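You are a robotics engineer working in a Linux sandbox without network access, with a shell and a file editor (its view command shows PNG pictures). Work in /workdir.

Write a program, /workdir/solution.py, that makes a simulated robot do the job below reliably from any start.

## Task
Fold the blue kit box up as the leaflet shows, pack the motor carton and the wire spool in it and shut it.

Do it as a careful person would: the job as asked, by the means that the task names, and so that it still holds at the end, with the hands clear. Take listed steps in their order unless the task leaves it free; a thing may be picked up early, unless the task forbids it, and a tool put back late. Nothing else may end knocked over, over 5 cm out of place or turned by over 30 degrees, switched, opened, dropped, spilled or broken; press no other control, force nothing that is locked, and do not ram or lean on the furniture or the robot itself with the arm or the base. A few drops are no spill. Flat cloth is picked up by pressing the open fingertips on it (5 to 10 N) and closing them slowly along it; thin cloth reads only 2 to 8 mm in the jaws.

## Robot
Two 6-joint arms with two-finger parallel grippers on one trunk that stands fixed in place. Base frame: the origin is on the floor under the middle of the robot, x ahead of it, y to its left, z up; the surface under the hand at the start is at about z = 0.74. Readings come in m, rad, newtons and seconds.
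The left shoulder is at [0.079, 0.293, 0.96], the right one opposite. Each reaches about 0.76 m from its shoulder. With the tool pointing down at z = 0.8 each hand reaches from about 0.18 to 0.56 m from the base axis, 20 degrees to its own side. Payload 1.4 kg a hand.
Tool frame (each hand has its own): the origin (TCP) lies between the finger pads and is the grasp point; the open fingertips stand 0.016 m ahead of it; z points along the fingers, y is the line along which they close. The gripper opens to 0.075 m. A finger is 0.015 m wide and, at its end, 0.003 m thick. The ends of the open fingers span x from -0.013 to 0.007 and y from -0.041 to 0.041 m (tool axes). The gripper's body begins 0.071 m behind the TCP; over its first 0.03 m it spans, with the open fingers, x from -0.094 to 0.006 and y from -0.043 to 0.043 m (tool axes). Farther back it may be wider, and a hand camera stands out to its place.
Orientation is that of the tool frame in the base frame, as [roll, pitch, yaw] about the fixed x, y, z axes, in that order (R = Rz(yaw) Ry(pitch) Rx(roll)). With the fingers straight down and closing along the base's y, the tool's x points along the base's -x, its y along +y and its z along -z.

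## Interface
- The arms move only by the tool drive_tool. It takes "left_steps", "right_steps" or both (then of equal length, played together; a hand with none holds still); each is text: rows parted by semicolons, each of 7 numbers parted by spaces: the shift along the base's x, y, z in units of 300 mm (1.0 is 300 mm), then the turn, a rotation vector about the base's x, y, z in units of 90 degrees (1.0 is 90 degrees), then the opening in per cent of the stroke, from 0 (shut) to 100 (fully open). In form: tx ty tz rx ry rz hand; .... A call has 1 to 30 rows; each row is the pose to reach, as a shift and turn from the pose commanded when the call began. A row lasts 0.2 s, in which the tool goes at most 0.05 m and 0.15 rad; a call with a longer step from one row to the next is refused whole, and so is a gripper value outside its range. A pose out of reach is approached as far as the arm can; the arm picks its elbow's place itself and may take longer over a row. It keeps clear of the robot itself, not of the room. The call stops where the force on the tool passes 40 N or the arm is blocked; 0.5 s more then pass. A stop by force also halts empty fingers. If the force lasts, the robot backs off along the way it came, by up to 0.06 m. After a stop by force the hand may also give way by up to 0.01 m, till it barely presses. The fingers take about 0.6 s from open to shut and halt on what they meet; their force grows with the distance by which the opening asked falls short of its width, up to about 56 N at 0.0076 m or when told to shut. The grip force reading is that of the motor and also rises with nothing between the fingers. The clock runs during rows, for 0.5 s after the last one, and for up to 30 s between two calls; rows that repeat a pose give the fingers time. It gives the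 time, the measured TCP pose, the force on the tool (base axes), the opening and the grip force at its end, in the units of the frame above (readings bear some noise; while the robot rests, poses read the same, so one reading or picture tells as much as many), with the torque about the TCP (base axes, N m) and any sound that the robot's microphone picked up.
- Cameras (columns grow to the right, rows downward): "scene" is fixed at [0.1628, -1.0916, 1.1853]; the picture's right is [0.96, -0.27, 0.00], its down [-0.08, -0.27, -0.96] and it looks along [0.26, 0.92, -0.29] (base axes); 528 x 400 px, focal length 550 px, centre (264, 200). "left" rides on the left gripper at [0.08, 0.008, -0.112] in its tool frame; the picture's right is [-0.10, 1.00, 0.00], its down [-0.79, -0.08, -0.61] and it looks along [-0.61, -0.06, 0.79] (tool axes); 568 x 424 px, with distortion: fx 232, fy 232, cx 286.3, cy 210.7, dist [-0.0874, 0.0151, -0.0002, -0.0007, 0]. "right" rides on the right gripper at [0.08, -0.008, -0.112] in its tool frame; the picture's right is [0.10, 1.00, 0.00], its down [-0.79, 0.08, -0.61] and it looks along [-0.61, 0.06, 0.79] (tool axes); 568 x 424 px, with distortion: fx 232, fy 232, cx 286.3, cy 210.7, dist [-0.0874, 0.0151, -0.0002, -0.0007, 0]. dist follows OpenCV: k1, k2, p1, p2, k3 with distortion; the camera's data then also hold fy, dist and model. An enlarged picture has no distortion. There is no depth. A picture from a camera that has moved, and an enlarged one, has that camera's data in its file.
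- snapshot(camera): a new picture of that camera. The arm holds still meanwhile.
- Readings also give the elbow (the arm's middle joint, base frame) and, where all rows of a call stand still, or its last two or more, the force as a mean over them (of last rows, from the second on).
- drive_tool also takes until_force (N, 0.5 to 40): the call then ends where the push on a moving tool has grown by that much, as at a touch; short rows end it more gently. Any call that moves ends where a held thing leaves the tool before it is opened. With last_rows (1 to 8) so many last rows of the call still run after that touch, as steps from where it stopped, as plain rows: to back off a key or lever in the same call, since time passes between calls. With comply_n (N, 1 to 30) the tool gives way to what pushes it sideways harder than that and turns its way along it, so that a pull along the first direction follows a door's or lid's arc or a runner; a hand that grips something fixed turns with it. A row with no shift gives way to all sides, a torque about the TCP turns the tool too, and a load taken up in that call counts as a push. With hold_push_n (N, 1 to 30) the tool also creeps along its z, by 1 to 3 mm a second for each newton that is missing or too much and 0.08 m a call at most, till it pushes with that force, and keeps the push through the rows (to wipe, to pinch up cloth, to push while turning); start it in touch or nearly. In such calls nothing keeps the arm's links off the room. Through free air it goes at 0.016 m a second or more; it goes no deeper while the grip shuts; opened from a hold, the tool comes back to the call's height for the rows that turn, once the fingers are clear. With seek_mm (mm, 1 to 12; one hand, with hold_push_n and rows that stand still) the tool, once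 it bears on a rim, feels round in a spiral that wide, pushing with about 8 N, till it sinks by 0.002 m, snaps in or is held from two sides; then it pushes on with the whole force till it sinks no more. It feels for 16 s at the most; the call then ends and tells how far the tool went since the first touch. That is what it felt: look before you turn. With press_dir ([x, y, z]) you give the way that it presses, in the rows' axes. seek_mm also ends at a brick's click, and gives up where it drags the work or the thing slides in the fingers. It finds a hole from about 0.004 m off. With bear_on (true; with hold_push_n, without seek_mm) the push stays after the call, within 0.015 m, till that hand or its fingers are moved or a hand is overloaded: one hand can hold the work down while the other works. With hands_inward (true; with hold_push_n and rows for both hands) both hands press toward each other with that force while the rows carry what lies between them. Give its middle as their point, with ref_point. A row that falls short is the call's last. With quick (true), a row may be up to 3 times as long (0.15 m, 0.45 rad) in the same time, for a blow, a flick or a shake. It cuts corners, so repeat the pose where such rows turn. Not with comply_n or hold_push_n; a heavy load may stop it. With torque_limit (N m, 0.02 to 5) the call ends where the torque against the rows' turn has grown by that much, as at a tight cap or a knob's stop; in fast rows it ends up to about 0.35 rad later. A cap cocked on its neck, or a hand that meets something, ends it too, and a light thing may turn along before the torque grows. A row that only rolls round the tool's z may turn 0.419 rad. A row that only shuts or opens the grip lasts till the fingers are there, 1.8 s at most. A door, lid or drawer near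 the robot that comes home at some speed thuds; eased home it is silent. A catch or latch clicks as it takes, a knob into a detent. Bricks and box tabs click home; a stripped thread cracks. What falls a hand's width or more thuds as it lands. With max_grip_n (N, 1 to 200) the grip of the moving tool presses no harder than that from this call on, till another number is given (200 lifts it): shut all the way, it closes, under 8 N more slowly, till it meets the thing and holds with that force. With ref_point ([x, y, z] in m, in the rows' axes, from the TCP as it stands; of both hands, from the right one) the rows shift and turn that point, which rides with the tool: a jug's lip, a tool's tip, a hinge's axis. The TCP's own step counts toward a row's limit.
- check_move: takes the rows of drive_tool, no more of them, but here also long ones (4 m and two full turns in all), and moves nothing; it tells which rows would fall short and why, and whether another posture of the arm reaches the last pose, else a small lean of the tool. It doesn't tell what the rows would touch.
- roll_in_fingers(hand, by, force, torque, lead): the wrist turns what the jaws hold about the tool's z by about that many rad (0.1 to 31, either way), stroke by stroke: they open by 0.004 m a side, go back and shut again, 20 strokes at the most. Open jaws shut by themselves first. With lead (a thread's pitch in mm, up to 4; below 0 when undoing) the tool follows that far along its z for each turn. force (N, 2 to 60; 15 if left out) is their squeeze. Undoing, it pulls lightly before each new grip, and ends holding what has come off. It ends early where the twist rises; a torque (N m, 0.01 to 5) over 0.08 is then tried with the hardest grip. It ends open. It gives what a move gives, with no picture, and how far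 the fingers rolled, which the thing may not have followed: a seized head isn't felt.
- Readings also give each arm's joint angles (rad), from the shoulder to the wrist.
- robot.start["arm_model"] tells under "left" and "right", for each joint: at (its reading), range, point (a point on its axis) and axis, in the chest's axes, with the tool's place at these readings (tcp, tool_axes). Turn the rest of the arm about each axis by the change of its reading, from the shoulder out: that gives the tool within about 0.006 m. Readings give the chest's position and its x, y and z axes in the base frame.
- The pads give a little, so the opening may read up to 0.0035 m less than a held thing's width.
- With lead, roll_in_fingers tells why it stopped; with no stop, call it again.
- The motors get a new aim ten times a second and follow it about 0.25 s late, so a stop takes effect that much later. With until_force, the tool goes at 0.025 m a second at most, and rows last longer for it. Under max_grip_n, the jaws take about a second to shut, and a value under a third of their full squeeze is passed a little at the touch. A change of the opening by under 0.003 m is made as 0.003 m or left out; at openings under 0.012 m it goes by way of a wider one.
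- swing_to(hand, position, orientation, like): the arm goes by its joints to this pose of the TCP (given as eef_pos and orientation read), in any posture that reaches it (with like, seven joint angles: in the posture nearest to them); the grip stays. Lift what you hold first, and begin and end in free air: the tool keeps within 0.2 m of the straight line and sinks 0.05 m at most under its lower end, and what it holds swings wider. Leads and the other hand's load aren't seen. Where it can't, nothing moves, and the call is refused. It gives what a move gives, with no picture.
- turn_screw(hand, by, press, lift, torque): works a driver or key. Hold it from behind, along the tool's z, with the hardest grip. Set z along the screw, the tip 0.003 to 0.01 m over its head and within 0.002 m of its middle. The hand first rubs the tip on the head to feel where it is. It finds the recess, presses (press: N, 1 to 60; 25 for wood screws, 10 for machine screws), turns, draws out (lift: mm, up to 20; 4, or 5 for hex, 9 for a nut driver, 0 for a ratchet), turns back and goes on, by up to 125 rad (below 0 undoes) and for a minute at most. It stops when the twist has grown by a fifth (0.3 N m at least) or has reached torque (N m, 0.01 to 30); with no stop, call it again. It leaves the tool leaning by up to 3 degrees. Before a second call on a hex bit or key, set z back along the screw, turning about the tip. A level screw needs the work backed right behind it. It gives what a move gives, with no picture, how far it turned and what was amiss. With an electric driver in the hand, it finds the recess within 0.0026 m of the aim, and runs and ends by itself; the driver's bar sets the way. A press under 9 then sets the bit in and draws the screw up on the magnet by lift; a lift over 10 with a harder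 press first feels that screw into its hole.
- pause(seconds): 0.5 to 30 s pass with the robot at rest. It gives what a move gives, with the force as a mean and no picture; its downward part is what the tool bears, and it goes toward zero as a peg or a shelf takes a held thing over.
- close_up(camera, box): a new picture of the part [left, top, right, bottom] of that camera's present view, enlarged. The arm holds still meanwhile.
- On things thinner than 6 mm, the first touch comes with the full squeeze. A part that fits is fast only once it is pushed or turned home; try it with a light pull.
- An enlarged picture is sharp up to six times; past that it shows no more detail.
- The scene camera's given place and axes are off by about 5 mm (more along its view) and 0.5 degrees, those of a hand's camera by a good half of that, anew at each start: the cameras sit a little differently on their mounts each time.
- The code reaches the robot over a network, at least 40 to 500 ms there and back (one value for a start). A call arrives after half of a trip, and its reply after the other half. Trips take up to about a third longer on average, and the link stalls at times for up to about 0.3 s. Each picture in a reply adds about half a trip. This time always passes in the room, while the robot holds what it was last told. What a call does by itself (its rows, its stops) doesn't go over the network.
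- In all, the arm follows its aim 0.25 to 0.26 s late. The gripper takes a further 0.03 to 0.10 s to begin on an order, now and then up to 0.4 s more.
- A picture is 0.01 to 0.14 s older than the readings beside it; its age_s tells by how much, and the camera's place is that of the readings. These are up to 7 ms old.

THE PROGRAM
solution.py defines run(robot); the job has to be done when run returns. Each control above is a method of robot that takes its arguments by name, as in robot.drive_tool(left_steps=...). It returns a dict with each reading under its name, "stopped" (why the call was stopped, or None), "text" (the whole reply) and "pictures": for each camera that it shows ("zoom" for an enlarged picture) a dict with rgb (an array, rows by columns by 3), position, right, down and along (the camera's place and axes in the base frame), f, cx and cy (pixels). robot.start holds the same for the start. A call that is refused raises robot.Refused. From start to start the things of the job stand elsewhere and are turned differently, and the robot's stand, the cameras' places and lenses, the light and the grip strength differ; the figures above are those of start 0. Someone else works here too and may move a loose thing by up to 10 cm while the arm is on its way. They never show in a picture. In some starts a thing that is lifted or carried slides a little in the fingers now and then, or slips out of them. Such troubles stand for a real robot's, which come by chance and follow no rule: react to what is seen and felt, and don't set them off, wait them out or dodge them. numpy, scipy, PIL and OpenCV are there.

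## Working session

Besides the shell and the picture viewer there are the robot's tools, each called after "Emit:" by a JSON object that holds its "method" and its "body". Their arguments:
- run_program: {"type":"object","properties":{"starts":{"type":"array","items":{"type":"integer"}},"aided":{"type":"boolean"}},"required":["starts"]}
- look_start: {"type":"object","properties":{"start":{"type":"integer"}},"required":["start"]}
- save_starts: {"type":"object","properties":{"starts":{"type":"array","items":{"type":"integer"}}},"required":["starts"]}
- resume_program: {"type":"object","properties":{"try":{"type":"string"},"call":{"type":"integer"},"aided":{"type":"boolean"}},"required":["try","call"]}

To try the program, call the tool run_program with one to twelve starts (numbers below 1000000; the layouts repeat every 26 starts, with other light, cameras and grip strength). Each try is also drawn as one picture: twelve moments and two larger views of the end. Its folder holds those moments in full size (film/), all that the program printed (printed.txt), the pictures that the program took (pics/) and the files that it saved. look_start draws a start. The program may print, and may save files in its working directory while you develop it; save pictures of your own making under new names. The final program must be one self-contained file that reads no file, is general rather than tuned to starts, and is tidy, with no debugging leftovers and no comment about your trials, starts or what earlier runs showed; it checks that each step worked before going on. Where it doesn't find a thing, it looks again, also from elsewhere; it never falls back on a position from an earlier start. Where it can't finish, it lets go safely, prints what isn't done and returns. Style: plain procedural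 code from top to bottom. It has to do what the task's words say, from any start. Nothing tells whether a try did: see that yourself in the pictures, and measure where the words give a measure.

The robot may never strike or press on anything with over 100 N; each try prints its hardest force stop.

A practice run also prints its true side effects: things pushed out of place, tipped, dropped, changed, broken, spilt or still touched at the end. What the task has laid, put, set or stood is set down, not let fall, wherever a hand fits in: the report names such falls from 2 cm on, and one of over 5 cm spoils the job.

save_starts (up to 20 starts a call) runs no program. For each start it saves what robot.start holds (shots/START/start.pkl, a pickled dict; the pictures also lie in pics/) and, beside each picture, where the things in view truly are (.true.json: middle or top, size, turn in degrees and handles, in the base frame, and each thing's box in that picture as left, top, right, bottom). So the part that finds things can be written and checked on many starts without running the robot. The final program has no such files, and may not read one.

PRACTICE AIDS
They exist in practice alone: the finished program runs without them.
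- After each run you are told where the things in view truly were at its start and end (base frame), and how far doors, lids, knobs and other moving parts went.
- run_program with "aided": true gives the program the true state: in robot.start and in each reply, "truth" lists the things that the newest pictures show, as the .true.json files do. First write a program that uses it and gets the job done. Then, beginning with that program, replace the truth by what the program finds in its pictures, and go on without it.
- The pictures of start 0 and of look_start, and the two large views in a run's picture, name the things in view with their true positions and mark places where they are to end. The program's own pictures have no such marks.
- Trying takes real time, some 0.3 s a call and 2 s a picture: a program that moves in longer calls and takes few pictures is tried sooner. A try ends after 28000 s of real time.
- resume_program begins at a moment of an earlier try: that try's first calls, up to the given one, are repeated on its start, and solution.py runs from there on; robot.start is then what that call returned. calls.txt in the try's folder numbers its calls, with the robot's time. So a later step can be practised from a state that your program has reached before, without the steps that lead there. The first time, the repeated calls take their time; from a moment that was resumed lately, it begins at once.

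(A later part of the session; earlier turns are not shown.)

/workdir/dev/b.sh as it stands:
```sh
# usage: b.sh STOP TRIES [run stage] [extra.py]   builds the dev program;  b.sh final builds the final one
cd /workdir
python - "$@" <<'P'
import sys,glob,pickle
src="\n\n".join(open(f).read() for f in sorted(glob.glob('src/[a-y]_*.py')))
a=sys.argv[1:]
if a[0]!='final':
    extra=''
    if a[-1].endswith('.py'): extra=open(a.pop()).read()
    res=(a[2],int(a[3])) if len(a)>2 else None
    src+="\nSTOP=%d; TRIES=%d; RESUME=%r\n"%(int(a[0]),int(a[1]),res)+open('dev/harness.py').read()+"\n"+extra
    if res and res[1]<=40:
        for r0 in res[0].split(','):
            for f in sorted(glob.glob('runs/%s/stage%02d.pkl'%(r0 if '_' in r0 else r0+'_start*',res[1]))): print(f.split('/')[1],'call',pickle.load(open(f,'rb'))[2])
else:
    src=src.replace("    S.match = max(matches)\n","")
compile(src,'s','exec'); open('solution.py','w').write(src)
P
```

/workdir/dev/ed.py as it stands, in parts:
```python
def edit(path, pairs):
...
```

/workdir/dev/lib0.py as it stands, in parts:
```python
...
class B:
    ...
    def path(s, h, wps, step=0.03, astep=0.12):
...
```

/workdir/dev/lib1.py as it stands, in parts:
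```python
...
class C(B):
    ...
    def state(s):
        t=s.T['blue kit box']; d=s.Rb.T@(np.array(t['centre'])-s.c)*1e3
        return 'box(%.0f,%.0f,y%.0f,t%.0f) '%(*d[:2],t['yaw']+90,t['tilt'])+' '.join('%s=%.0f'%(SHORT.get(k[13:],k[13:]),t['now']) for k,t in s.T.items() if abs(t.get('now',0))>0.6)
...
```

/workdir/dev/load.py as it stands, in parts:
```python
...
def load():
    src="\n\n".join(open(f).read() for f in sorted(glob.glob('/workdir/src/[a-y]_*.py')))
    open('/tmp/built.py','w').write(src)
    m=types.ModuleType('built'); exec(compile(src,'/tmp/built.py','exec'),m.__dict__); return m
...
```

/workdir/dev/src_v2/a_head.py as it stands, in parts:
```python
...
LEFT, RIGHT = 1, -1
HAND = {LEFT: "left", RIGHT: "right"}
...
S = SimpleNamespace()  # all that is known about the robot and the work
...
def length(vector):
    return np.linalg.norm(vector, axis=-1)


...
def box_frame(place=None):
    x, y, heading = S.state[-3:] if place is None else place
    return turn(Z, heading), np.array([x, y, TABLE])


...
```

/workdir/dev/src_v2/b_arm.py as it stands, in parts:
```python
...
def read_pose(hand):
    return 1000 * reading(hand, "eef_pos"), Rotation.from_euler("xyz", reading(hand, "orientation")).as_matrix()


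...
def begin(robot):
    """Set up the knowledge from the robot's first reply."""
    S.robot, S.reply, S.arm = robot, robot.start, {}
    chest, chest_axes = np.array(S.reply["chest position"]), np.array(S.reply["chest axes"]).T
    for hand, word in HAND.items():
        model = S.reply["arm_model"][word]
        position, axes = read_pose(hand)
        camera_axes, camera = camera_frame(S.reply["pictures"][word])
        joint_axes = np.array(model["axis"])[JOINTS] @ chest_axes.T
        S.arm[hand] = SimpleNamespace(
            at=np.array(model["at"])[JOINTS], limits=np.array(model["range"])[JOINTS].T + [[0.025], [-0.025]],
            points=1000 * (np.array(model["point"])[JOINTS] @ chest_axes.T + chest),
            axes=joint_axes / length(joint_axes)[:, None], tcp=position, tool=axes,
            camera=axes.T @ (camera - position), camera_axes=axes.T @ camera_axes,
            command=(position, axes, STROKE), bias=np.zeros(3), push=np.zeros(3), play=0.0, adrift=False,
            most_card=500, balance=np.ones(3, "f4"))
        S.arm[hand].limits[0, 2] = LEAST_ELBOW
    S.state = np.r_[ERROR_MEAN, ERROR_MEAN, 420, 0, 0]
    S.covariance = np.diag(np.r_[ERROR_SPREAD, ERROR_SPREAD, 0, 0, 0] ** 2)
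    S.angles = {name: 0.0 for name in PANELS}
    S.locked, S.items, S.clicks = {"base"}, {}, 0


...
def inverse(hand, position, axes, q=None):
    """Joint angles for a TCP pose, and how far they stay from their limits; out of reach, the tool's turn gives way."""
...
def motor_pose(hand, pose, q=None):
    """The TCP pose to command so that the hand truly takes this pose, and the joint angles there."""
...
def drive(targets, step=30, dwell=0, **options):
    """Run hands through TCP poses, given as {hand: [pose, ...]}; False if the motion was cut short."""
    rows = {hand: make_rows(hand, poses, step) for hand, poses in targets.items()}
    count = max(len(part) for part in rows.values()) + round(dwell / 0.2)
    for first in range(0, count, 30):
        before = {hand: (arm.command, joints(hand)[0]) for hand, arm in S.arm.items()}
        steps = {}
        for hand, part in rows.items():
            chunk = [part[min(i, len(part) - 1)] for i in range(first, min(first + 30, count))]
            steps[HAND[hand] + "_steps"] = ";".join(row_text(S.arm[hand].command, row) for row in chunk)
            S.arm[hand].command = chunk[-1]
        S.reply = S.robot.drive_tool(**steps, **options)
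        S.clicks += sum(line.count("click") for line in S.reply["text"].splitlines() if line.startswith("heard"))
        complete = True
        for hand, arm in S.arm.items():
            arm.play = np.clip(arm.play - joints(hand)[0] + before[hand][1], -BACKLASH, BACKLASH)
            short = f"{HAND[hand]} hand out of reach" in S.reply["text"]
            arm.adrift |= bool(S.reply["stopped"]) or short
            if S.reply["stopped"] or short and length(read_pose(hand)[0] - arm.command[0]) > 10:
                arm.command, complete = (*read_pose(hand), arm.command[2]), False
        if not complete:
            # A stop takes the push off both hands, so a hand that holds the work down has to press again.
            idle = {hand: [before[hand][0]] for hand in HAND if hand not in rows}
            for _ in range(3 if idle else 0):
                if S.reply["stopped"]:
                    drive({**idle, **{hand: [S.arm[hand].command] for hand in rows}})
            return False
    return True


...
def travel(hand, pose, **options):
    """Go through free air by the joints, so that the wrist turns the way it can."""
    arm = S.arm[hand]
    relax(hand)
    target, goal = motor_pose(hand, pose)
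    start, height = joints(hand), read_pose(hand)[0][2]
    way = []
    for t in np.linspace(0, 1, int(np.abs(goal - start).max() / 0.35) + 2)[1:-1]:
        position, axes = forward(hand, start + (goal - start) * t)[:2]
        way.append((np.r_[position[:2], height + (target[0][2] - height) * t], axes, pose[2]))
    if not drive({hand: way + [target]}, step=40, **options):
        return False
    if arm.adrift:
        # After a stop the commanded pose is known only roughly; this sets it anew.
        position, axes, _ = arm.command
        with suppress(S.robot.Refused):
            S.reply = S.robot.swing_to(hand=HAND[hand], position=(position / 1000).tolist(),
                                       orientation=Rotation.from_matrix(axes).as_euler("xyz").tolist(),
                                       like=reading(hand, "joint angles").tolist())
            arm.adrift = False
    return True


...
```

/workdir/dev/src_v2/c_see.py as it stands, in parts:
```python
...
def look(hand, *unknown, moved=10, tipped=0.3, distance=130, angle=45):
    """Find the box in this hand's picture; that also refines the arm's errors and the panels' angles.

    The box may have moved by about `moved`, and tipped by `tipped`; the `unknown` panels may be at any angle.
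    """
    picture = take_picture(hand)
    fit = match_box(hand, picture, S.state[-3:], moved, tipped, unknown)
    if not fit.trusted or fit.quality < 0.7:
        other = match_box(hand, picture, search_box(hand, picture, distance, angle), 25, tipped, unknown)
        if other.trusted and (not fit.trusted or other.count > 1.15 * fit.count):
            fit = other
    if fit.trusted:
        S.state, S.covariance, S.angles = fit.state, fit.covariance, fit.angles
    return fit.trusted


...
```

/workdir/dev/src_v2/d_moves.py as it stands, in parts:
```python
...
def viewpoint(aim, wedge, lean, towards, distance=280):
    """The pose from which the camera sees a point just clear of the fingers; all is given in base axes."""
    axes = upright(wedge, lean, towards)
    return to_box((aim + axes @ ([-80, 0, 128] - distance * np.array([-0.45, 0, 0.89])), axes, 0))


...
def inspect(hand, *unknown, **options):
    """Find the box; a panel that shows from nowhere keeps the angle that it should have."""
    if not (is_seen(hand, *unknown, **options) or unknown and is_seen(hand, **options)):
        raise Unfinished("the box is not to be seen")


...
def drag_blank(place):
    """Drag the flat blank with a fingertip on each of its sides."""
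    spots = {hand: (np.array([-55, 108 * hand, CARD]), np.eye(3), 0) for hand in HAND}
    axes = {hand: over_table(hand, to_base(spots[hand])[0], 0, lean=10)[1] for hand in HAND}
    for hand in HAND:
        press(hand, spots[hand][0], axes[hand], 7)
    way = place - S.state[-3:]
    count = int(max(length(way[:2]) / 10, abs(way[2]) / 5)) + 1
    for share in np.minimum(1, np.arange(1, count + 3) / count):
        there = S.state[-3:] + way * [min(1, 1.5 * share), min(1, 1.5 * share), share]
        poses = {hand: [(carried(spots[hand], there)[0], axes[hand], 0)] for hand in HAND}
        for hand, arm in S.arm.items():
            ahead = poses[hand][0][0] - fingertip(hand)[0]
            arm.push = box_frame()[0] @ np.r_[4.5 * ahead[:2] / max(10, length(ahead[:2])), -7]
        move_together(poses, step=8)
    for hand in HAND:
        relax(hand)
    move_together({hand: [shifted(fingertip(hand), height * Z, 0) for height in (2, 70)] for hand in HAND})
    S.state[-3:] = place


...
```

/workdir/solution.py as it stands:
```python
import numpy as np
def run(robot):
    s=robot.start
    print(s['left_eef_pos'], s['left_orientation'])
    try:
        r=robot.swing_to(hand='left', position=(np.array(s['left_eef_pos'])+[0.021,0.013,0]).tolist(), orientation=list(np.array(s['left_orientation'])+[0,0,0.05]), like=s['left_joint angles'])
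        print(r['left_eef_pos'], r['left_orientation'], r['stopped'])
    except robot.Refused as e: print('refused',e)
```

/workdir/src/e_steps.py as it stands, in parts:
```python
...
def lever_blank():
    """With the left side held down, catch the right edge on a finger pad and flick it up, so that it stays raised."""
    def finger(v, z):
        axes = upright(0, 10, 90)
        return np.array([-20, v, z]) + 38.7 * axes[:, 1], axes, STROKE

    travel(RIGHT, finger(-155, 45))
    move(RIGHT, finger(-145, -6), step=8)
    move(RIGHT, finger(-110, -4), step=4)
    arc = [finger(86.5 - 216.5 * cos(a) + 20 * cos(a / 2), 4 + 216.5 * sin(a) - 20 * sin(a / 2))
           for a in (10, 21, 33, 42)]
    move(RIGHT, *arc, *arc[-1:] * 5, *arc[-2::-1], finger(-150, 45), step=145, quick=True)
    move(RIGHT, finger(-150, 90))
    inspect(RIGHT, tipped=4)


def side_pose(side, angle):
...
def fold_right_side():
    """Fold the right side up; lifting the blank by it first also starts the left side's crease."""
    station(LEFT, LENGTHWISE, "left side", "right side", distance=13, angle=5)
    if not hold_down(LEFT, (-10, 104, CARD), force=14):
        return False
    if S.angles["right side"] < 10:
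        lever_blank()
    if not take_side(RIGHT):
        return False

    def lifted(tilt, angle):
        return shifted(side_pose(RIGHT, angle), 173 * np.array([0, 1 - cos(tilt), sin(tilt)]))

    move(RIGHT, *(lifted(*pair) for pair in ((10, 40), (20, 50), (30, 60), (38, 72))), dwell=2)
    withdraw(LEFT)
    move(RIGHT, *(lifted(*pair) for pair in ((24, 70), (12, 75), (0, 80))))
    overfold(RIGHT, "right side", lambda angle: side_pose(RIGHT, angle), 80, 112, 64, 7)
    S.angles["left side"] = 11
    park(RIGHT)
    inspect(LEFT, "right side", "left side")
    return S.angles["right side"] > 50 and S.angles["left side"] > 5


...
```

```bash
cd /workdir && python - <<'P'
import sys; sys.path.insert(0,'dev')
from ed import edit
edit('b_arm.py',[
('''            short = f"{HAND[hand]} hand out of reach" in S.reply["text"]
            arm.adrift |= bool(S.reply["stopped"]) or short
''','''            arm.adrift |= bool(S.reply["stopped"]) or "out of reach" in S.reply["text"]
            short = f"{HAND[hand]} hand out of reach" in S.reply["text"]
'''),
('''    if arm.adrift:
        # After a stop the commanded pose is known only roughly; this sets it anew.
''','''    if arm.adrift or length(read_pose(hand)[0] - arm.command[0]) > 8:
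        # After a call that was cut short, the commanded pose is known only roughly; this sets it anew.
'''),
])
edit('d_moves.py',[
('''            arm.push = box_frame()[0] @ np.r_[4.5 * ahead[:2] / max(10, length(ahead[:2])), -7]
''','''            wanted = box_frame()[0] @ np.r_[4.5 * ahead[:2] / max(10, length(ahead[:2])), -7]
            arm.push += 0.35 * (wanted - arm.push)  # a quicker change makes a sliding finger swing to and fro
'''),
])
edit('c_see.py',[
('''        S.state, S.covariance, S.angles = fit.state, fit.covariance, fit.angles
''','''        S.state, S.covariance, S.angles, S.tilt = fit.state, fit.covariance, fit.angles, -np.degrees(fit.change[3])
'''),
])
edit('a_head.py',[])
edit('b_arm.py',[('''    S.locked, S.items, S.clicks = {"base"}, {}, 0
''','''    S.locked, S.items, S.clicks, S.tilt = {"base"}, {}, 0, 0.0
''')])
edit('e_steps.py',[
('''    inspect(RIGHT, tipped=4)
''','''    inspect(RIGHT, tipped=4)
    return S.tilt > 1.2
'''),
('''    if S.angles["right side"] < 10:
        lever_blank()
''','''    if S.angles["right side"] < 10 and not any(lever_blank() for _ in range(4)):
        return False
'''),
])
P
python - <<'P'
import pickle,numpy as np,sys
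sys.path.insert(0,'/workdir/dev')
from load import *
m=load()
np.set_printoptions(precision=2,suppress=True)
k=pickle.load(open('/workdir/runs/103_start1032/stage04.pkl','rb'))[0]; vars(m.S).update(k)
views = ((0, 15, -45), (55, 25, -20), (10, 45, -90), (-60, 45, -130), (-140, 30, -45), (-100, 20, -90),(-90, 40, 10), (-20, 35, 40),(-60,40,-120),(-60,35,-125),(-60,45,-115),(-50,40,-115),(-60,45,-110))
for v in views:
    out=[]
    for hand in (1,-1):
        ms=[]
        for dx in (-22,0,22):
            for dy in (-22,0,22):
                m.S.state[-3:]=400+dx,dy,0
                p=m.viewpoint(m.box_frame()[1]+20*m.U,v[0]*hand,v[1],v[2]*hand)
                q,mg=m.inverse(hand,*m.motor_pose(hand,p)[0][:2]); ms.append((mg,abs(q[3])))
        ms=np.array(ms); out+= [ms[:,0].min(),ms[:,1].max()]
    print(v,np.array(out))
P
```

```text
(0, 15, -45) [0.84 0.67 0.73 0.78]
(55, 25, -20) [0.17 0.38 0.22 0.48]
(10, 45, -90) [0.74 0.44 0.73 0.57]
(-60, 45, -130) [-0.29  1.51 -0.44  1.51]
(-140, 30, -45) [0.2  0.13 0.17 0.23]
(-100, 20, -90) [0.73 0.78 0.59 0.92]
(-90, 40, 10) [0.83 0.52 0.84 0.58]
(-20, 35, 40) [0.2  1.31 0.08 1.43]
(-60, 40, -120) [ 0.17  1.34 -0.03  1.51]
(-60, 35, -125) [ 0.03  1.44 -0.19  1.51]
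(-60, 45, -115) [0.27 1.24 0.09 1.42]
(-50, 40, -115) [0.33 1.18 0.16 1.35]
(-60, 45, -110) [0.44 1.07 0.28 1.23]
```

```bash
cd /workdir && sed -i 's/(-60, 45, -130)/(-60, 45, -110)/' src/e_steps.py && sh dev/b.sh 6 3
```

```text
(no output)
```

Emit:
{"method": "run_program", "body": {"starts": [2005,1022,1029,1021,1033,1026,1031,1024], "aided": true}}

```text
start 2005: the program ran to its end; ended at 206 s after 151 calls; force stops 0; side effects: none; picture: runs/110_start2005/film.png
truly, at the start (base frame, m): blue kit box middle [0.382, -0.135, 0.741], turned -82.0 degrees; motor carton middle [0.416, 0.169, 0.754], turned -121.0 degrees; blue kit box inside top [0.384, -0.135, 0.743], turned -82.0 degrees; wire spool middle [0.396, -0.321, 0.753], turned -82.0 degrees; blue kit box right side middle [0.398, -0.242, 0.741], turned to 0.0 degrees (shut 90.0, open 0.0); blue kit box right front ear middle [0.299, -0.257, 0.741], turned to -0.0 degrees (shut 90.0, open 0.0); blue kit box left front ear middle [0.267, -0.043, 0.741], turned to -0.0 degrees (shut 90.0, open 0.0); blue kit box left side middle [0.367, -0.028, 0.741], turned to 0.0 degrees (shut 90.0, open 0.0); blue kit box right back ear middle [0.495, -0.228, 0.741], turned to 0.0 degrees (shut 90.0, open 0.0); blue kit box front wall middle [0.285, -0.149, 0.741], turned to -0.0 degrees (shut 90.0, open 0.0); blue kit box wall top middle [0.26, -0.153, 0.741], turned to -0.0 degrees (shut 90.0, open 0.0); blue kit box inner wall middle [0.236, -0.157, 0.741], turned to 0.0 degrees (shut 90.0, open 0.0); blue kit box back wall middle [0.48, -0.121, 0.741], turned to -0.0 degrees (shut 90.0, open 0.0); blue kit box left back ear middle [0.463, -0.014, 0.741], turned to 0.0 degrees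 (shut 90.0, open 0.0); blue kit box right lid wing middle [0.589, -0.204, 0.741], turned to 0.0 degrees (shut 90.0, open 0.0); blue kit box lid middle [0.572, -0.108, 0.741], turned to 0.0 degrees (shut 90.0, open 0.0)
truly, at the end (base frame, m): blue kit box middle [0.407, -0.018, 0.742], turned -87.0 degrees; motor carton middle [0.451, 0.398, 0.754], turned -163.0 degrees; blue kit box inside top [0.409, -0.018, 0.743], turned -87.0 degrees; wire spool middle [0.453, -0.374, 0.753], turned -84.0 degrees; blue kit box left front ear middle [0.301, 0.083, 0.749], turned to 1.2 degrees (shut 90.0, open 0.0); blue kit box left side middle [0.401, 0.089, 0.748], turned to 18.0 degrees (shut 90.0, open 0.0); blue kit box front wall middle [0.309, -0.023, 0.742], turned to 0.9 degrees (shut 90.0, open 0.0); blue kit box wall top middle [0.284, -0.024, 0.742], turned to -0.0 degrees (shut 90.0, open 0.0); blue kit box inner wall middle [0.26, -0.026, 0.743], turned to -0.0 degrees (shut 90.0, open 0.0); blue kit box left back ear middle [0.499, 0.094, 0.748], turned to 0.2 degrees (shut 90.0, open 0.0); blue kit box right front ear middle [0.312, -0.12, 0.76], turned to 0.0 degrees (shut 90.0, open 0.0); blue kit box back wall middle [0.505, -0.013, 0.742], turned to -0.2 degrees (shut 90.0, open 0.0); blue kit box right side middle [0.412, -0.114, 0.761], turned to 62.1 degrees (shut 90.0, open 0.0); blue kit box right back ear middle [0.51, -0.109, 0.761], turned to 0.0 degrees (shut 90.0, open 0.0); blue kit box left lid wing middle [0.596, 0.09, 0.742], turned to 1.4 degrees (shut 90.0, open 0.0); blue kit box lid middle [0.598, -0.008, 0.742], turned to 0.2 degrees (shut 90.0, open 0.0)
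truly, parts that move: blue kit box right side turns from 90 (shut) to 0 (open) degrees: 0 at the start, -0.1 to 110.4 on the way, 62.1 at the end; blue kit box right front ear turns from 90 (shut) to 0 (open) degrees: -0 at the start, -0 to 0.4 on the way, 0 at the end; blue kit box left front ear turns from 90 (shut) to 0 (open) degrees: -0 at the start, -0 to 1.4 on the way, 1.2 at the end; blue kit box left side turns from 90 (shut) to 0 (open) degrees: 0 at the start, -0.1 to 38.3 on the way, 18 at the end; blue kit box right back ear turns from 90 (shut) to 0 (open) degrees: 0 at the start, 0 to 0.2 on the way, 0 at the end; blue kit box front wall turns from 90 (shut) to 0 (open) degrees: -0 at the start, -0 to 1.6 on the way, 0.9 at the end; blue kit box wall top turns from 90 (shut) to 0 (open) degrees: -0 at the start, -0 to -0 on the way, -0 at the end; blue kit box inner wall turns from 90 (shut) to 0 (open) degrees: 0 at the start, 0 to 0 on the way, -0 at the end
end 6 calls 151 retries []

start 1022: the program ran to its end; ended at 219 s after 154 calls; force stops 0; side effects: none; picture: runs/110_start1022/film.png
truly, at the start (base frame, m): blue kit box middle [0.482, -0.099, 0.741], turned -141.0 degrees; motor carton middle [0.49, 0.163, 0.754], turned 26.0 degrees; blue kit box inside top [0.483, -0.101, 0.743], turned -141.0 degrees; wire spool middle [0.468, -0.373, 0.753], turned -86.0 degrees; blue kit box inner wall middle [0.389, 0.016, 0.741], turned to 0.0 degrees (shut 90.0, open 0.0); blue kit box wall top middle [0.405, -0.003, 0.741], turned to -0.0 degrees (shut 90.0, open 0.0); blue kit box right front ear middle [0.335, -0.089, 0.741], turned to -0.0 degrees (shut 90.0, open 0.0); blue kit box front wall middle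 [0.42, -0.023, 0.741], turned to -0.0 degrees (shut 90.0, open 0.0); blue kit box left front ear middle [0.503, 0.047, 0.741], turned to -0.0 degrees (shut 90.0, open 0.0); blue kit box right side middle [0.398, -0.167, 0.741], turned to 0.0 degrees (shut 90.0, open 0.0); blue kit box left side middle [0.566, -0.031, 0.741], turned to 0.0 degrees (shut 90.0, open 0.0); blue kit box right back ear middle [0.46, -0.243, 0.741], turned to 0.0 degrees (shut 90.0, open 0.0); blue kit box back wall middle [0.544, -0.176, 0.741], turned to -0.0 degrees (shut 90.0, open 0.0); blue kit box left back ear middle [0.627, -0.107, 0.741], turned to 0.0 degrees (shut 90.0, open 0.0)
truly, at the end (base frame, m): blue kit box middle [0.396, -0.004, 0.742], turned -96.0 degrees; motor carton middle [0.457, 0.396, 0.754], turned 13.0 degrees; blue kit box inside top [0.398, -0.004, 0.743], turned -96.0 degrees; wire spool middle [0.468, -0.373, 0.753], turned -86.0 degrees; blue kit box left front ear middle [0.308, 0.113, 0.748], turned to 1.2 degrees (shut 90.0, open 0.0); blue kit box left side middle [0.407, 0.103, 0.748], turned to 16.4 degrees (shut 90.0, open 0.0); blue kit box front wall middle [0.299, 0.006, 0.742], turned to 0.9 degrees (shut 90.0, open 0.0); blue kit box wall top middle [0.274, 0.009, 0.742], turned to -0.0 degrees (shut 90.0, open 0.0); blue kit box inner wall middle [0.25, 0.011, 0.743], turned to -0.0 degrees (shut 90.0, open 0.0); blue kit box left back ear middle [0.504, 0.092, 0.748], turned to 0.1 degrees (shut 90.0, open 0.0); blue kit box right front ear middle [0.287, -0.09, 0.76], turned to 0.0 degrees (shut 90.0, open 0.0); blue kit box right side middle [0.386, -0.1, 0.761], turned to 61.2 degrees (shut 90.0, open 0.0); blue kit box back wall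 middle [0.494, -0.014, 0.742], turned to -0.1 degrees (shut 90.0, open 0.0); blue kit box right back ear middle [0.484, -0.11, 0.76], turned to -0.1 degrees (shut 90.0, open 0.0); blue kit box left lid wing middle [0.6, 0.074, 0.742], turned to 1.4 degrees (shut 90.0, open 0.0); blue kit box lid middle [0.587, -0.024, 0.742], turned to 0.2 degrees (shut 90.0, open 0.0)
truly, parts that move: blue kit box inner wall turns from 90 (shut) to 0 (open) degrees: 0 at the start, 0 to 0 on the way, -0 at the end; blue kit box wall top turns from 90 (shut) to 0 (open) degrees: -0 at the start, -0 to -0 on the way, -0 at the end; blue kit box right front ear turns from 90 (shut) to 0 (open) degrees: -0 at the start, -0 to 0.3 on the way, 0 at the end; blue kit box front wall turns from 90 (shut) to 0 (open) degrees: -0 at the start, -0 to 1.3 on the way, 0.9 at the end; blue kit box left front ear turns from 90 (shut) to 0 (open) degrees: -0 at the start, -0 to 1.4 on the way, 1.2 at the end; blue kit box right side turns from 90 (shut) to 0 (open) degrees: 0 at the start, -0.1 to 108.8 on the way, 61.2 at the end; blue kit box left side turns from 90 (shut) to 0 (open) degrees: 0 at the start, -0.1 to 35.6 on the way, 16.4 at the end; blue kit box right back ear turns from 90 (shut) to 0 (open) degrees: 0 at the start, -0.1 to 0 on the way, -0.1 at the end
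end 6 calls 154 retries []

start 1029: the program ran to its end; ended at 313 s after 206 calls; force stops 0; side effects: none; picture: runs/110_start1029/film.png
truly, at the start (base frame, m): blue kit box middle [0.453, 0.04, 0.741], turned -35.0 degrees; motor carton middle [0.408, 0.286, 0.754], turned 135.0 degrees; blue kit box inside top [0.454, 0.042, 0.743], turned -35.0 degrees; wire spool middle [0.408, -0.208, 0.753], turned -125.0 degrees; blue kit box left back ear middle [0.421, 0.183, 0.741], turned to 0.0 degrees (shut 90.0, open 0.0); blue kit box left side middle [0.365, 0.103, 0.741], turned to 0.0 degrees (shut 90.0, open 0.0); blue kit box left lid wing middle [0.485, 0.256, 0.741], turned to 0.0 degrees (shut 90.0, open 0.0); blue kit box left front ear middle [0.307, 0.021, 0.741], turned to -0.0 degrees (shut 90.0, open 0.0); blue kit box back wall middle [0.51, 0.121, 0.741], turned to -0.0 degrees (shut 90.0, open 0.0); blue kit box lid middle [0.564, 0.196, 0.741], turned to 0.0 degrees (shut 90.0, open 0.0); blue kit box front wall middle [0.396, -0.04, 0.741], turned to -0.0 degrees (shut 90.0, open 0.0); blue kit box wall top middle [0.382, -0.06, 0.741], turned to -0.0 degrees (shut 90.0, open 0.0); blue kit box inner wall middle [0.367, -0.08, 0.741], turned to 0.0 degrees (shut 90.0, open 0.0); blue kit box lid flap middle [0.615, 0.269, 0.741], turned to 0.0 degrees (shut 90.0, open 0.0); blue kit box right back ear middle [0.597, 0.058, 0.741], turned to 0.0 degrees (shut 90.0, open 0.0); blue kit box right side middle [0.541, -0.022, 0.741], turned to 0.0 degrees (shut 90.0, open 0.0)
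truly, at the end (base frame, m): blue kit box middle [0.418, 0.0, 0.742], turned -84.0 degrees; motor carton middle [0.46, 0.406, 0.754], turned -164.0 degrees; blue kit box inside top [0.419, 0.001, 0.743], turned -84.0 degrees; wire spool middle [0.463, -0.364, 0.753], turned -149.0 degrees; blue kit box left front ear middle [0.307, 0.097, 0.748], turned to 1.1 degrees (shut 90.0, open 0.0); blue kit box left side middle [0.407, 0.107, 0.748], turned to 17.0 degrees (shut 90.0, open 0.0); blue kit box front wall middle [0.32, -0.009, 0.742], turned to 0.8 degrees (shut 90.0, open 0.0); blue kit box wall top middle [0.295, -0.012, 0.742], turned to -0.0 degrees (shut 90.0, open 0.0); blue kit box inner wall middle [0.271, -0.014, 0.742], turned to -0.0 degrees (shut 90.0, open 0.0); blue kit box left back ear middle [0.504, 0.116, 0.748], turned to 0.1 degrees (shut 90.0, open 0.0); blue kit box back wall middle [0.515, 0.01, 0.742], turned to -0.3 degrees (shut 90.0, open 0.0); blue kit box right front ear middle [0.327, -0.106, 0.76], turned to -0.1 degrees (shut 90.0, open 0.0); blue kit box right side middle [0.427, -0.096, 0.761], turned to 61.2 degrees (shut 90.0, open 0.0); blue kit box right back ear middle [0.524, -0.087, 0.76], turned to -0.1 degrees (shut 90.0, open 0.0); blue kit box left lid wing middle [0.601, 0.117, 0.742], turned to 1.4 degrees (shut 90.0, open 0.0); blue kit box lid middle [0.608, 0.019, 0.741], turned to 0.3 degrees (shut 90.0, open 0.0)
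truly, parts that move: blue kit box left back ear turns from 90 (shut) to 0 (open) degrees: 0 at the start, 0 to 0.1 on the way, 0.1 at the end; blue kit box left side turns from 90 (shut) to 0 (open) degrees: 0 at the start, -0.2 to 36.5 on the way, 17 at the end; blue kit box left lid wing turns from 90 (shut) to 0 (open) degrees: 0 at the start, 0 to 3.4 on the way, 1.4 at the end; blue kit box left front ear turns from 90 (shut) to 0 (open) degrees: -0 at the start, -0 to 1.4 on the way, 1.1 at the end; blue kit box back wall turns from 90 (shut) to 0 (open) degrees: -0 at the start, -0.7 to 10.5 on the way, -0.3 at the end; blue kit box lid turns from 90 (shut) to 0 (open) degrees: 0 at the start, 0 to 2 on the way, 0.3 at the end; blue kit box front wall turns from 90 (shut) to 0 (open) degrees: -0 at the start, -0 to 1.2 on the way, 0.8 at the end; blue kit box wall top turns from 90 (shut) to 0 (open) degrees: -0 at the start, -0 to -0 on the way, -0 at the end
end 6 calls 206 retries []

start 1021: the program ran to its end; ended at 311 s after 183 calls; force stops 0; side effects: none; picture: runs/110_start1021/film.png
truly, at the start (base frame, m): blue kit box middle [0.44, 0.012, 0.741], turned -129.0 degrees; motor carton middle [0.393, 0.336, 0.754], turned -130.0 degrees; blue kit box inside top [0.441, 0.011, 0.743], turned -129.0 degrees; wire spool middle [0.396, -0.21, 0.753], turned -113.0 degrees; blue kit box inner wall middle [0.326, 0.106, 0.741], turned to 0.0 degrees (shut 90.0, open 0.0); blue kit box wall top middle [0.344, 0.09, 0.741], turned to -0.0 degrees (shut 90.0, open 0.0); blue kit box front wall middle [0.364, 0.074, 0.741], turned to -0.0 degrees (shut 90.0, open 0.0); blue kit box left front ear middle [0.431, 0.159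, 0.741], turned to -0.0 degrees (shut 90.0, open 0.0); blue kit box right front ear middle [0.294, -0.008, 0.741], turned to -0.0 degrees (shut 90.0, open 0.0); blue kit box left side middle [0.508, 0.096, 0.741], turned to 0.0 degrees (shut 90.0, open 0.0); blue kit box right side middle [0.371, -0.072, 0.741], turned to 0.0 degrees (shut 90.0, open 0.0); blue kit box back wall middle [0.516, -0.05, 0.741], turned to -0.0 degrees (shut 90.0, open 0.0); blue kit box left back ear middle [0.584, 0.034, 0.741], turned to 0.0 degrees (shut 90.0, open 0.0); blue kit box right back ear middle [0.447, -0.133, 0.741], turned to 0.0 degrees (shut 90.0, open 0.0); blue kit box right lid wing middle [0.528, -0.187, 0.741], turned to 0.0 degrees (shut 90.0, open 0.0); blue kit box lid middle [0.588, -0.109, 0.741], turned to 0.0 degrees (shut 90.0, open 0.0)
truly, at the end (base frame, m): blue kit box middle [0.407, -0.005, 0.742], turned -94.0 degrees; motor carton middle [0.451, 0.404, 0.754], turned -164.0 degrees; blue kit box inside top [0.409, -0.005, 0.743], turned -94.0 degrees; wire spool middle [0.462, -0.369, 0.753], turned -140.0 degrees; blue kit box left front ear middle [0.316, 0.109, 0.749], turned to 1.2 degrees (shut 90.0, open 0.0); blue kit box left side middle [0.416, 0.102, 0.749], turned to 19.5 degrees (shut 90.0, open 0.0); blue kit box front wall middle [0.309, 0.003, 0.742], turned to 0.9 degrees (shut 90.0, open 0.0); blue kit box wall top middle [0.285, 0.005, 0.742], turned to -0.0 degrees (shut 90.0, open 0.0); blue kit box inner wall middle [0.26, 0.007, 0.743], turned to -0.0 degrees (shut 90.0, open 0.0); blue kit box left back ear middle [0.513, 0.094, 0.749], turned to 0.1 degrees (shut 90.0, open 0.0); blue kit box right front ear middle [0.3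, -0.094, 0.76], turned to -0.0 degrees (shut 90.0, open 0.0); blue kit box right side middle [0.4, -0.101, 0.761], turned to 61.3 degrees (shut 90.0, open 0.0); blue kit box back wall middle [0.505, -0.012, 0.742], turned to -0.1 degrees (shut 90.0, open 0.0); blue kit box right back ear middle [0.497, -0.109, 0.76], turned to -0.1 degrees (shut 90.0, open 0.0); blue kit box left lid wing middle [0.609, 0.078, 0.742], turned to 1.4 degrees (shut 90.0, open 0.0); blue kit box lid middle [0.598, -0.019, 0.741], turned to 0.1 degrees (shut 90.0, open 0.0)
truly, parts that move: blue kit box inner wall turns from 90 (shut) to 0 (open) degrees: 0 at the start, 0 to 0 on the way, -0 at the end; blue kit box wall top turns from 90 (shut) to 0 (open) degrees: -0 at the start, -0 to -0 on the way, -0 at the end; blue kit box front wall turns from 90 (shut) to 0 (open) degrees: -0 at the start, -0 to 1.3 on the way, 0.9 at the end; blue kit box left front ear turns from 90 (shut) to 0 (open) degrees: -0 at the start, -0 to 1.4 on the way, 1.2 at the end; blue kit box right front ear turns from 90 (shut) to 0 (open) degrees: -0 at the start, -0 to 0.2 on the way, -0 at the end; blue kit box left side turns from 90 (shut) to 0 (open) degrees: 0 at the start, -0.1 to 40.5 on the way, 19.5 at the end; blue kit box right side turns from 90 (shut) to 0 (open) degrees: 0 at the start, -0.1 to 108.5 on the way, 61.3 at the end; blue kit box back wall turns from 90 (shut) to 0 (open) degrees: -0 at the start, -0.7 to 12.3 on the way, -0.1 at the end
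end 6 calls 183 retries []

start 1033: the program ran to its end; ended at 260 s after 183 calls; force stops 0; side effects: none; picture: runs/110_start1033/film.png
truly, at the start (base frame, m): blue kit box middle [0.454, -0.094, 0.741], turned -104.0 degrees; motor carton middle [0.405, 0.159, 0.754], turned -85.0 degrees; blue kit box inside top [0.455, -0.094, 0.743], turned -104.0 degrees; wire spool middle [0.427, -0.369, 0.753], turned -79.0 degrees; blue kit box right front ear middle [0.33, -0.174, 0.741], turned to -0.0 degrees (shut 90.0, open 0.0); blue kit box right side middle [0.427, -0.198, 0.741], turned to 0.0 degrees (shut 90.0, open 0.0); blue kit box right back ear middle [0.522, -0.222, 0.741], turned to 0.0 degrees (shut 90.0, open 0.0); blue kit box front wall middle [0.358, -0.069, 0.741], turned to -0.0 degrees (shut 90.0, open 0.0); blue kit box wall top middle [0.334, -0.063, 0.741], turned to -0.0 degrees (shut 90.0, open 0.0); blue kit box inner wall middle [0.311, -0.057, 0.741], turned to 0.0 degrees (shut 90.0, open 0.0); blue kit box back wall middle [0.549, -0.118, 0.741], turned to -0.0 degrees (shut 90.0, open 0.0); blue kit box right lid wing middle [0.618, -0.236, 0.741], turned to 0.0 degrees (shut 90.0, open 0.0); blue kit box left front ear middle [0.383, 0.036, 0.741], turned to -0.0 degrees (shut 90.0, open 0.0); blue kit box left side middle [0.48, 0.011, 0.741], turned to 0.0 degrees (shut 90.0, open 0.0); blue kit box lid middle [0.639, -0.141, 0.741], turned to 0.0 degrees (shut 90.0, open 0.0); blue kit box left back ear middle [0.575, -0.013, 0.741], turned to 0.0 degrees (shut 90.0, open 0.0)
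truly, at the end (base frame, m): blue kit box middle [0.395, -0.008, 0.742], turned -93.0 degrees; motor carton middle [0.443, 0.406, 0.754], turned 14.0 degrees; blue kit box inside top [0.397, -0.008, 0.743], turned -93.0 degrees; wire spool middle [0.427, -0.369, 0.753], turned -79.0 degrees; blue kit box left front ear middle [0.301, 0.104, 0.749], turned to 1.1 degrees (shut 90.0, open 0.0); blue kit box left side middle [0.401, 0.099, 0.748], turned to 18.4 degrees (shut 90.0, open 0.0); blue kit box front wall middle [0.297, -0.003, 0.742], turned to 0.8 degrees (shut 90.0, open 0.0); blue kit box wall top middle [0.273, -0.002, 0.742], turned to -0.0 degrees (shut 90.0, open 0.0); blue kit box inner wall middle [0.248, 0.0, 0.742], turned to -0.0 degrees (shut 90.0, open 0.0); blue kit box left back ear middle [0.499, 0.093, 0.748], turned to 0.1 degrees (shut 90.0, open 0.0); blue kit box right front ear middle [0.29, -0.1, 0.76], turned to 0.1 degrees (shut 90.0, open 0.0); blue kit box right side middle [0.39, -0.106, 0.76], turned to 59.5 degrees (shut 90.0, open 0.0); blue kit box back wall middle [0.494, -0.013, 0.742], turned to -0.1 degrees (shut 90.0, open 0.0); blue kit box right back ear middle [0.488, -0.111, 0.76], turned to -0.1 degrees (shut 90.0, open 0.0); blue kit box left lid wing middle [0.595, 0.08, 0.742], turned to 1.5 degrees (shut 90.0, open 0.0); blue kit box lid middle [0.586, -0.018, 0.742], turned to 0.0 degrees (shut 90.0, open 0.0)
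truly, parts that move: blue kit box right front ear turns from 90 (shut) to 0 (open) degrees: -0 at the start, -0 to 0.5 on the way, 0.1 at the end; blue kit box right side turns from 90 (shut) to 0 (open) degrees: 0 at the start, -0.1 to 105.9 on the way, 59.5 at the end; blue kit box right back ear turns from 90 (shut) to 0 (open) degrees: 0 at the start, -0.1 to 0 on the way, -0.1 at the end; blue kit box front wall turns from 90 (shut) to 0 (open) degrees: -0 at the start, -0 to 1.4 on the way, 0.8 at the end; blue kit box wall top turns from 90 (shut) to 0 (open) degrees: -0 at the start, -0 to -0 on the way, -0 at the end; blue kit box inner wall turns from 90 (shut) to 0 (open) degrees: 0 at the start, 0 to 0 on the way, -0 at the end; blue kit box back wall turns from 90 (shut) to 0 (open) degrees: -0 at the start, -0.1 to 11.7 on the way, -0.1 at the end; blue kit box right lid wing turns from 90 (shut) to 0 (open) degrees: 0 at the start, 0 to 0 on the way, 0 at the end
end 6 calls 183 retries []

start 1026: the program ran to its end; ended at 289 s after 219 calls; force stops 0; side effects: none; picture: runs/110_start1026/film.png
truly, at the start (base frame, m): blue kit box middle [0.394, 0.087, 0.741], turned -88.0 degrees; motor carton middle [0.342, 0.335, 0.754], turned 145.0 degrees; blue kit box inside top [0.395, 0.087, 0.743], turned -88.0 degrees; wire spool middle [0.338, -0.214, 0.753], turned -71.0 degrees; blue kit box right front ear middle [0.297, -0.025, 0.741], turned to -0.0 degrees (shut 90.0, open 0.0); blue kit box right side middle [0.397, -0.021, 0.741], turned to 0.0 degrees (shut 90.0, open 0.0); blue kit box front wall middle [0.295, 0.083, 0.741], turned to -0.0 degrees (shut 90.0, open 0.0); blue kit box wall top middle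 [0.271, 0.083, 0.741], turned to -0.0 degrees (shut 90.0, open 0.0); blue kit box inner wall middle [0.246, 0.082, 0.741], turned to 0.0 degrees (shut 90.0, open 0.0); blue kit box right back ear middle [0.495, -0.018, 0.741], turned to 0.0 degrees (shut 90.0, open 0.0); blue kit box back wall middle [0.492, 0.09, 0.741], turned to -0.0 degrees (shut 90.0, open 0.0); blue kit box left front ear middle [0.29, 0.191, 0.741], turned to -0.0 degrees (shut 90.0, open 0.0); blue kit box right lid wing middle [0.591, -0.005, 0.741], turned to 0.0 degrees (shut 90.0, open 0.0); blue kit box left side middle [0.39, 0.195, 0.741], turned to 0.0 degrees (shut 90.0, open 0.0); blue kit box lid middle [0.585, 0.093, 0.741], turned to 0.0 degrees (shut 90.0, open 0.0); blue kit box left back ear middle [0.488, 0.198, 0.741], turned to 0.0 degrees (shut 90.0, open 0.0)
truly, at the end (base frame, m): blue kit box middle [0.402, 0.009, 0.742], turned -87.0 degrees; motor carton middle [0.455, 0.396, 0.754], turned -166.0 degrees; blue kit box inside top [0.404, 0.009, 0.743], turned -87.0 degrees; wire spool middle [0.444, -0.375, 0.753], turned -98.0 degrees; blue kit box left front ear middle [0.297, 0.112, 0.742], turned to 0.3 degrees (shut 90.0, open 0.0); blue kit box left side middle [0.397, 0.117, 0.742], turned to -0.0 degrees (shut 90.0, open 0.0); blue kit box front wall middle [0.304, 0.004, 0.742], turned to 0.1 degrees (shut 90.0, open 0.0); blue kit box wall top middle [0.279, 0.003, 0.742], turned to -0.0 degrees (shut 90.0, open 0.0); blue kit box inner wall middle [0.254, 0.002, 0.742], turned to -0.0 degrees (shut 90.0, open 0.0); blue kit box left back ear middle [0.494, 0.121, 0.742], turned to 0.4 degrees (shut 90.0, open 0.0); blue kit box back wall middle [0.5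, 0.013, 0.742], turned to -0.1 degrees (shut 90.0, open 0.0); blue kit box right front ear middle [0.307, -0.104, 0.742], turned to 0.3 degrees (shut 90.0, open 0.0); blue kit box right side middle [0.407, -0.099, 0.742], turned to -0.0 degrees (shut 90.0, open 0.0); blue kit box left lid wing middle [0.591, 0.116, 0.742], turned to 0.1 degrees (shut 90.0, open 0.0); blue kit box right back ear middle [0.504, -0.095, 0.742], turned to 0.0 degrees (shut 90.0, open 0.0); blue kit box lid middle [0.593, 0.018, 0.741], turned to 0.1 degrees (shut 90.0, open 0.0)
truly, parts that move: blue kit box right front ear turns from 90 (shut) to 0 (open) degrees: -0 at the start, -0 to 0.3 on the way, 0.3 at the end; blue kit box right side turns from 90 (shut) to 0 (open) degrees: 0 at the start, -0.1 to 0 on the way, -0 at the end; blue kit box front wall turns from 90 (shut) to 0 (open) degrees: -0 at the start, -0 to 0.1 on the way, 0.1 at the end; blue kit box wall top turns from 90 (shut) to 0 (open) degrees: -0 at the start, -0 to -0 on the way, -0 at the end; blue kit box inner wall turns from 90 (shut) to 0 (open) degrees: 0 at the start, 0 to 0 on the way, -0 at the end; blue kit box right back ear turns from 90 (shut) to 0 (open) degrees: 0 at the start, 0 to 0 on the way, 0 at the end; blue kit box back wall turns from 90 (shut) to 0 (open) degrees: -0 at the start, -0.1 to -0 on the way, -0.1 at the end; blue kit box left front ear turns from 90 (shut) to 0 (open) degrees: -0 at the start, -0 to 0.3 on the way, 0.3 at the end
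stage 5 Unfinished('the box does not come within reach')
FAILED stage 5 fold the right side up call 219
end 5 calls 219 retries []

start 1031: the program ran to its end; ended at 315 s after 186 calls; force stops 0; side effects: none; picture: runs/110_start1031/film.png
truly, at the start (base frame, m): blue kit box middle [0.487, 0.084, 0.741], turned -56.0 degrees; motor carton middle [0.502, 0.322, 0.754], turned 161.0 degrees; blue kit box inside top [0.489, 0.085, 0.743], turned -56.0 degrees; wire spool middle [0.477, -0.214, 0.753], turned -116.0 degrees; blue kit box inner wall middle [0.365, 0.002, 0.741], turned to 0.0 degrees (shut 90.0, open 0.0); blue kit box wall top middle [0.385, 0.015, 0.741], turned to -0.0 degrees (shut 90.0, open 0.0); blue kit box front wall middle [0.406, 0.029, 0.741], turned to -0.0 degrees (shut 90.0, open 0.0); blue kit box right front ear middle [0.464, -0.061, 0.741], turned to -0.0 degrees (shut 90.0, open 0.0); blue kit box left front ear middle [0.344, 0.118, 0.741], turned to -0.0 degrees (shut 90.0, open 0.0); blue kit box right side middle [0.547, -0.006, 0.741], turned to 0.0 degrees (shut 90.0, open 0.0); blue kit box left side middle [0.427, 0.174, 0.741], turned to 0.0 degrees (shut 90.0, open 0.0); blue kit box back wall middle [0.569, 0.139, 0.741], turned to -0.0 degrees (shut 90.0, open 0.0); blue kit box right back ear middle [0.628, 0.049, 0.741], turned to 0.0 degrees (shut 90.0, open 0.0); blue kit box left back ear middle [0.508, 0.228, 0.741], turned to 0.0 degrees (shut 90.0, open 0.0)
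truly, at the end (base frame, m): blue kit box middle [0.407, 0.006, 0.742], turned -85.0 degrees; motor carton middle [0.456, 0.41, 0.754], turned -164.0 degrees; blue kit box inside top [0.408, 0.006, 0.743], turned -85.0 degrees; wire spool middle [0.468, -0.364, 0.753], turned -141.0 degrees; blue kit box left front ear middle [0.297, 0.103, 0.748], turned to 1.1 degrees (shut 90.0, open 0.0); blue kit box left side middle [0.397, 0.113, 0.748], turned to 17.3 degrees (shut 90.0, open 0.0); blue kit box front wall middle [0.309, -0.003, 0.742], turned to 0.8 degrees (shut 90.0, open 0.0); blue kit box wall top middle [0.284, -0.005, 0.742], turned to -0.0 degrees (shut 90.0, open 0.0); blue kit box inner wall middle [0.26, -0.008, 0.742], turned to -0.0 degrees (shut 90.0, open 0.0); blue kit box left back ear middle [0.494, 0.122, 0.748], turned to 0.3 degrees (shut 90.0, open 0.0); blue kit box back wall middle [0.504, 0.015, 0.742], turned to -0.3 degrees (shut 90.0, open 0.0); blue kit box right front ear middle [0.316, -0.1, 0.76], turned to -0.1 degrees (shut 90.0, open 0.0); blue kit box right side middle [0.416, -0.09, 0.761], turned to 61.0 degrees (shut 90.0, open 0.0); blue kit box right back ear middle [0.513, -0.081, 0.76], turned to -0.1 degrees (shut 90.0, open 0.0); blue kit box left lid wing middle [0.591, 0.122, 0.742], turned to 1.4 degrees (shut 90.0, open 0.0); blue kit box lid middle [0.597, 0.024, 0.741], turned to 0.2 degrees (shut 90.0, open 0.0)
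truly, parts that move: blue kit box inner wall turns from 90 (shut) to 0 (open) degrees: 0 at the start, 0 to 0 on the way, -0 at the end; blue kit box wall top turns from 90 (shut) to 0 (open) degrees: -0 at the start, -0 to -0 on the way, -0 at the end; blue kit box front wall turns from 90 (shut) to 0 (open) degrees: -0 at the start, -0 to 1.5 on the way, 0.8 at the end; blue kit box right front ear turns from 90 (shut) to 0 (open) degrees: -0 at the start, -0.1 to 0.2 on the way, -0.1 at the end; blue kit box left front ear turns from 90 (shut) to 0 (open) degrees: -0 at the start, -0 to 1.3 on the way, 1.1 at the end; blue kit box right side turns from 90 (shut) to 0 (open) degrees: 0 at the start, -0.1 to 107.9 on the way, 61 at the end; blue kit box left side turns from 90 (shut) to 0 (open) degrees: 0 at the start, -0.1 to 37 on the way, 17.3 at the end; blue kit box back wall turns from 90 (shut) to 0 (open) degrees: -0 at the start, -1 to 10.6 on the way, -0.3 at the end
end 6 calls 186 retries []

start 1024: the program ran to its end; ended at 232 s after 167 calls; force stops 0; side effects: none; picture: runs/110_start1024/film.png
truly, at the start (base frame, m): blue kit box middle [0.42, -0.142, 0.741], turned -94.0 degrees; motor carton middle [0.47, 0.102, 0.754], turned -177.0 degrees; blue kit box inside top [0.422, -0.142, 0.743], turned -94.0 degrees; wire spool middle [0.467, -0.365, 0.753], turned -71.0 degrees; blue kit box right front ear middle [0.313, -0.243, 0.741], turned to -0.0 degrees (shut 90.0, open 0.0); blue kit box right side middle [0.413, -0.25, 0.741], turned to 0.0 degrees (shut 90.0, open 0.0); duster middle [0.692, 0.35, 0.76], its own corners [[0.741, 0.378, 0.746], [0.785, 0.305, 0.741], [0.693, 0.376, 0.78], [0.64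, 0.427, 0.741]], 20% lying open
truly, at the end (base frame, m): blue kit box middle [0.409, -0.005, 0.742], turned -91.0 degrees; blue kit box inside top [0.411, -0.005, 0.743], turned -91.0 degrees; wire spool middle [0.467, -0.365, 0.753], turned -71.0 degrees; blue kit box left front ear middle [0.31, 0.103, 0.749], turned to 1.1 degrees (shut 90.0, open 0.0); blue kit box left side middle [0.41, 0.102, 0.748], turned to 18.7 degrees (shut 90.0, open 0.0); blue kit box front wall middle [0.311, -0.004, 0.742], turned to 0.9 degrees (shut 90.0, open 0.0); blue kit box wall top middle [0.286, -0.004, 0.742], turned to -0.0 degrees (shut 90.0, open 0.0); blue kit box inner wall middle [0.261, -0.004, 0.743], turned to -0.0 degrees (shut 90.0, open 0.0); blue kit box left back ear middle [0.508, 0.101, 0.748], turned to 0.1 degrees (shut 90.0, open 0.0); blue kit box right front ear middle [0.308, -0.102, 0.76], turned to -0.0 degrees (shut 90.0, open 0.0); blue kit box back wall middle [0.507, -0.006, 0.742], turned to -0.1 degrees (shut 90.0, open 0.0); blue kit box right side middle [0.408, -0.103, 0.76], turned to 58.6 degrees (shut 90.0, open 0.0); blue kit box right back ear middle [0.506, -0.104, 0.76], turned to -0.2 degrees (shut 90.0, open 0.0); blue kit box left lid wing middle [0.604, 0.091, 0.742], turned to 1.4 degrees (shut 90.0, open 0.0); blue kit box lid middle [0.6, -0.007, 0.742], turned to 0.1 degrees (shut 90.0, open 0.0); blue kit box right lid wing middle [0.602, -0.105, 0.742], turned to 0.0 degrees (shut 90.0, open 0.0)
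truly, parts that move: blue kit box right front ear turns from 90 (shut) to 0 (open) degrees: -0 at the start, -0 to 0.3 on the way, -0 at the end; blue kit box right side turns from 90 (shut) to 0 (open) degrees: 0 at the start, -0.1 to 104 on the way, 58.6 at the end; blue kit box left front ear turns from 90 (shut) to 0 (open) degrees: -0 at the start, -0 to 1.4 on the way, 1.1 at the end; blue kit box left side turns from 90 (shut) to 0 (open) degrees: 0 at the start, -0.1 to 39.8 on the way, 18.7 at the end; blue kit box left back ear turns from 90 (shut) to 0 (open) degrees: 0 at the start, 0 to 0.1 on the way, 0.1 at the end; blue kit box front wall turns from 90 (shut) to 0 (open) degrees: -0 at the start, -0 to 1.9 on the way, 0.9 at the end; blue kit box wall top turns from 90 (shut) to 0 (open) degrees: -0 at the start, -0 to -0 on the way, -0 at the end; blue kit box inner wall turns from 90 (shut) to 0 (open) degrees: 0 at the start, 0 to 0 on the way, -0 at the end
end 6 calls 167 retries []
```

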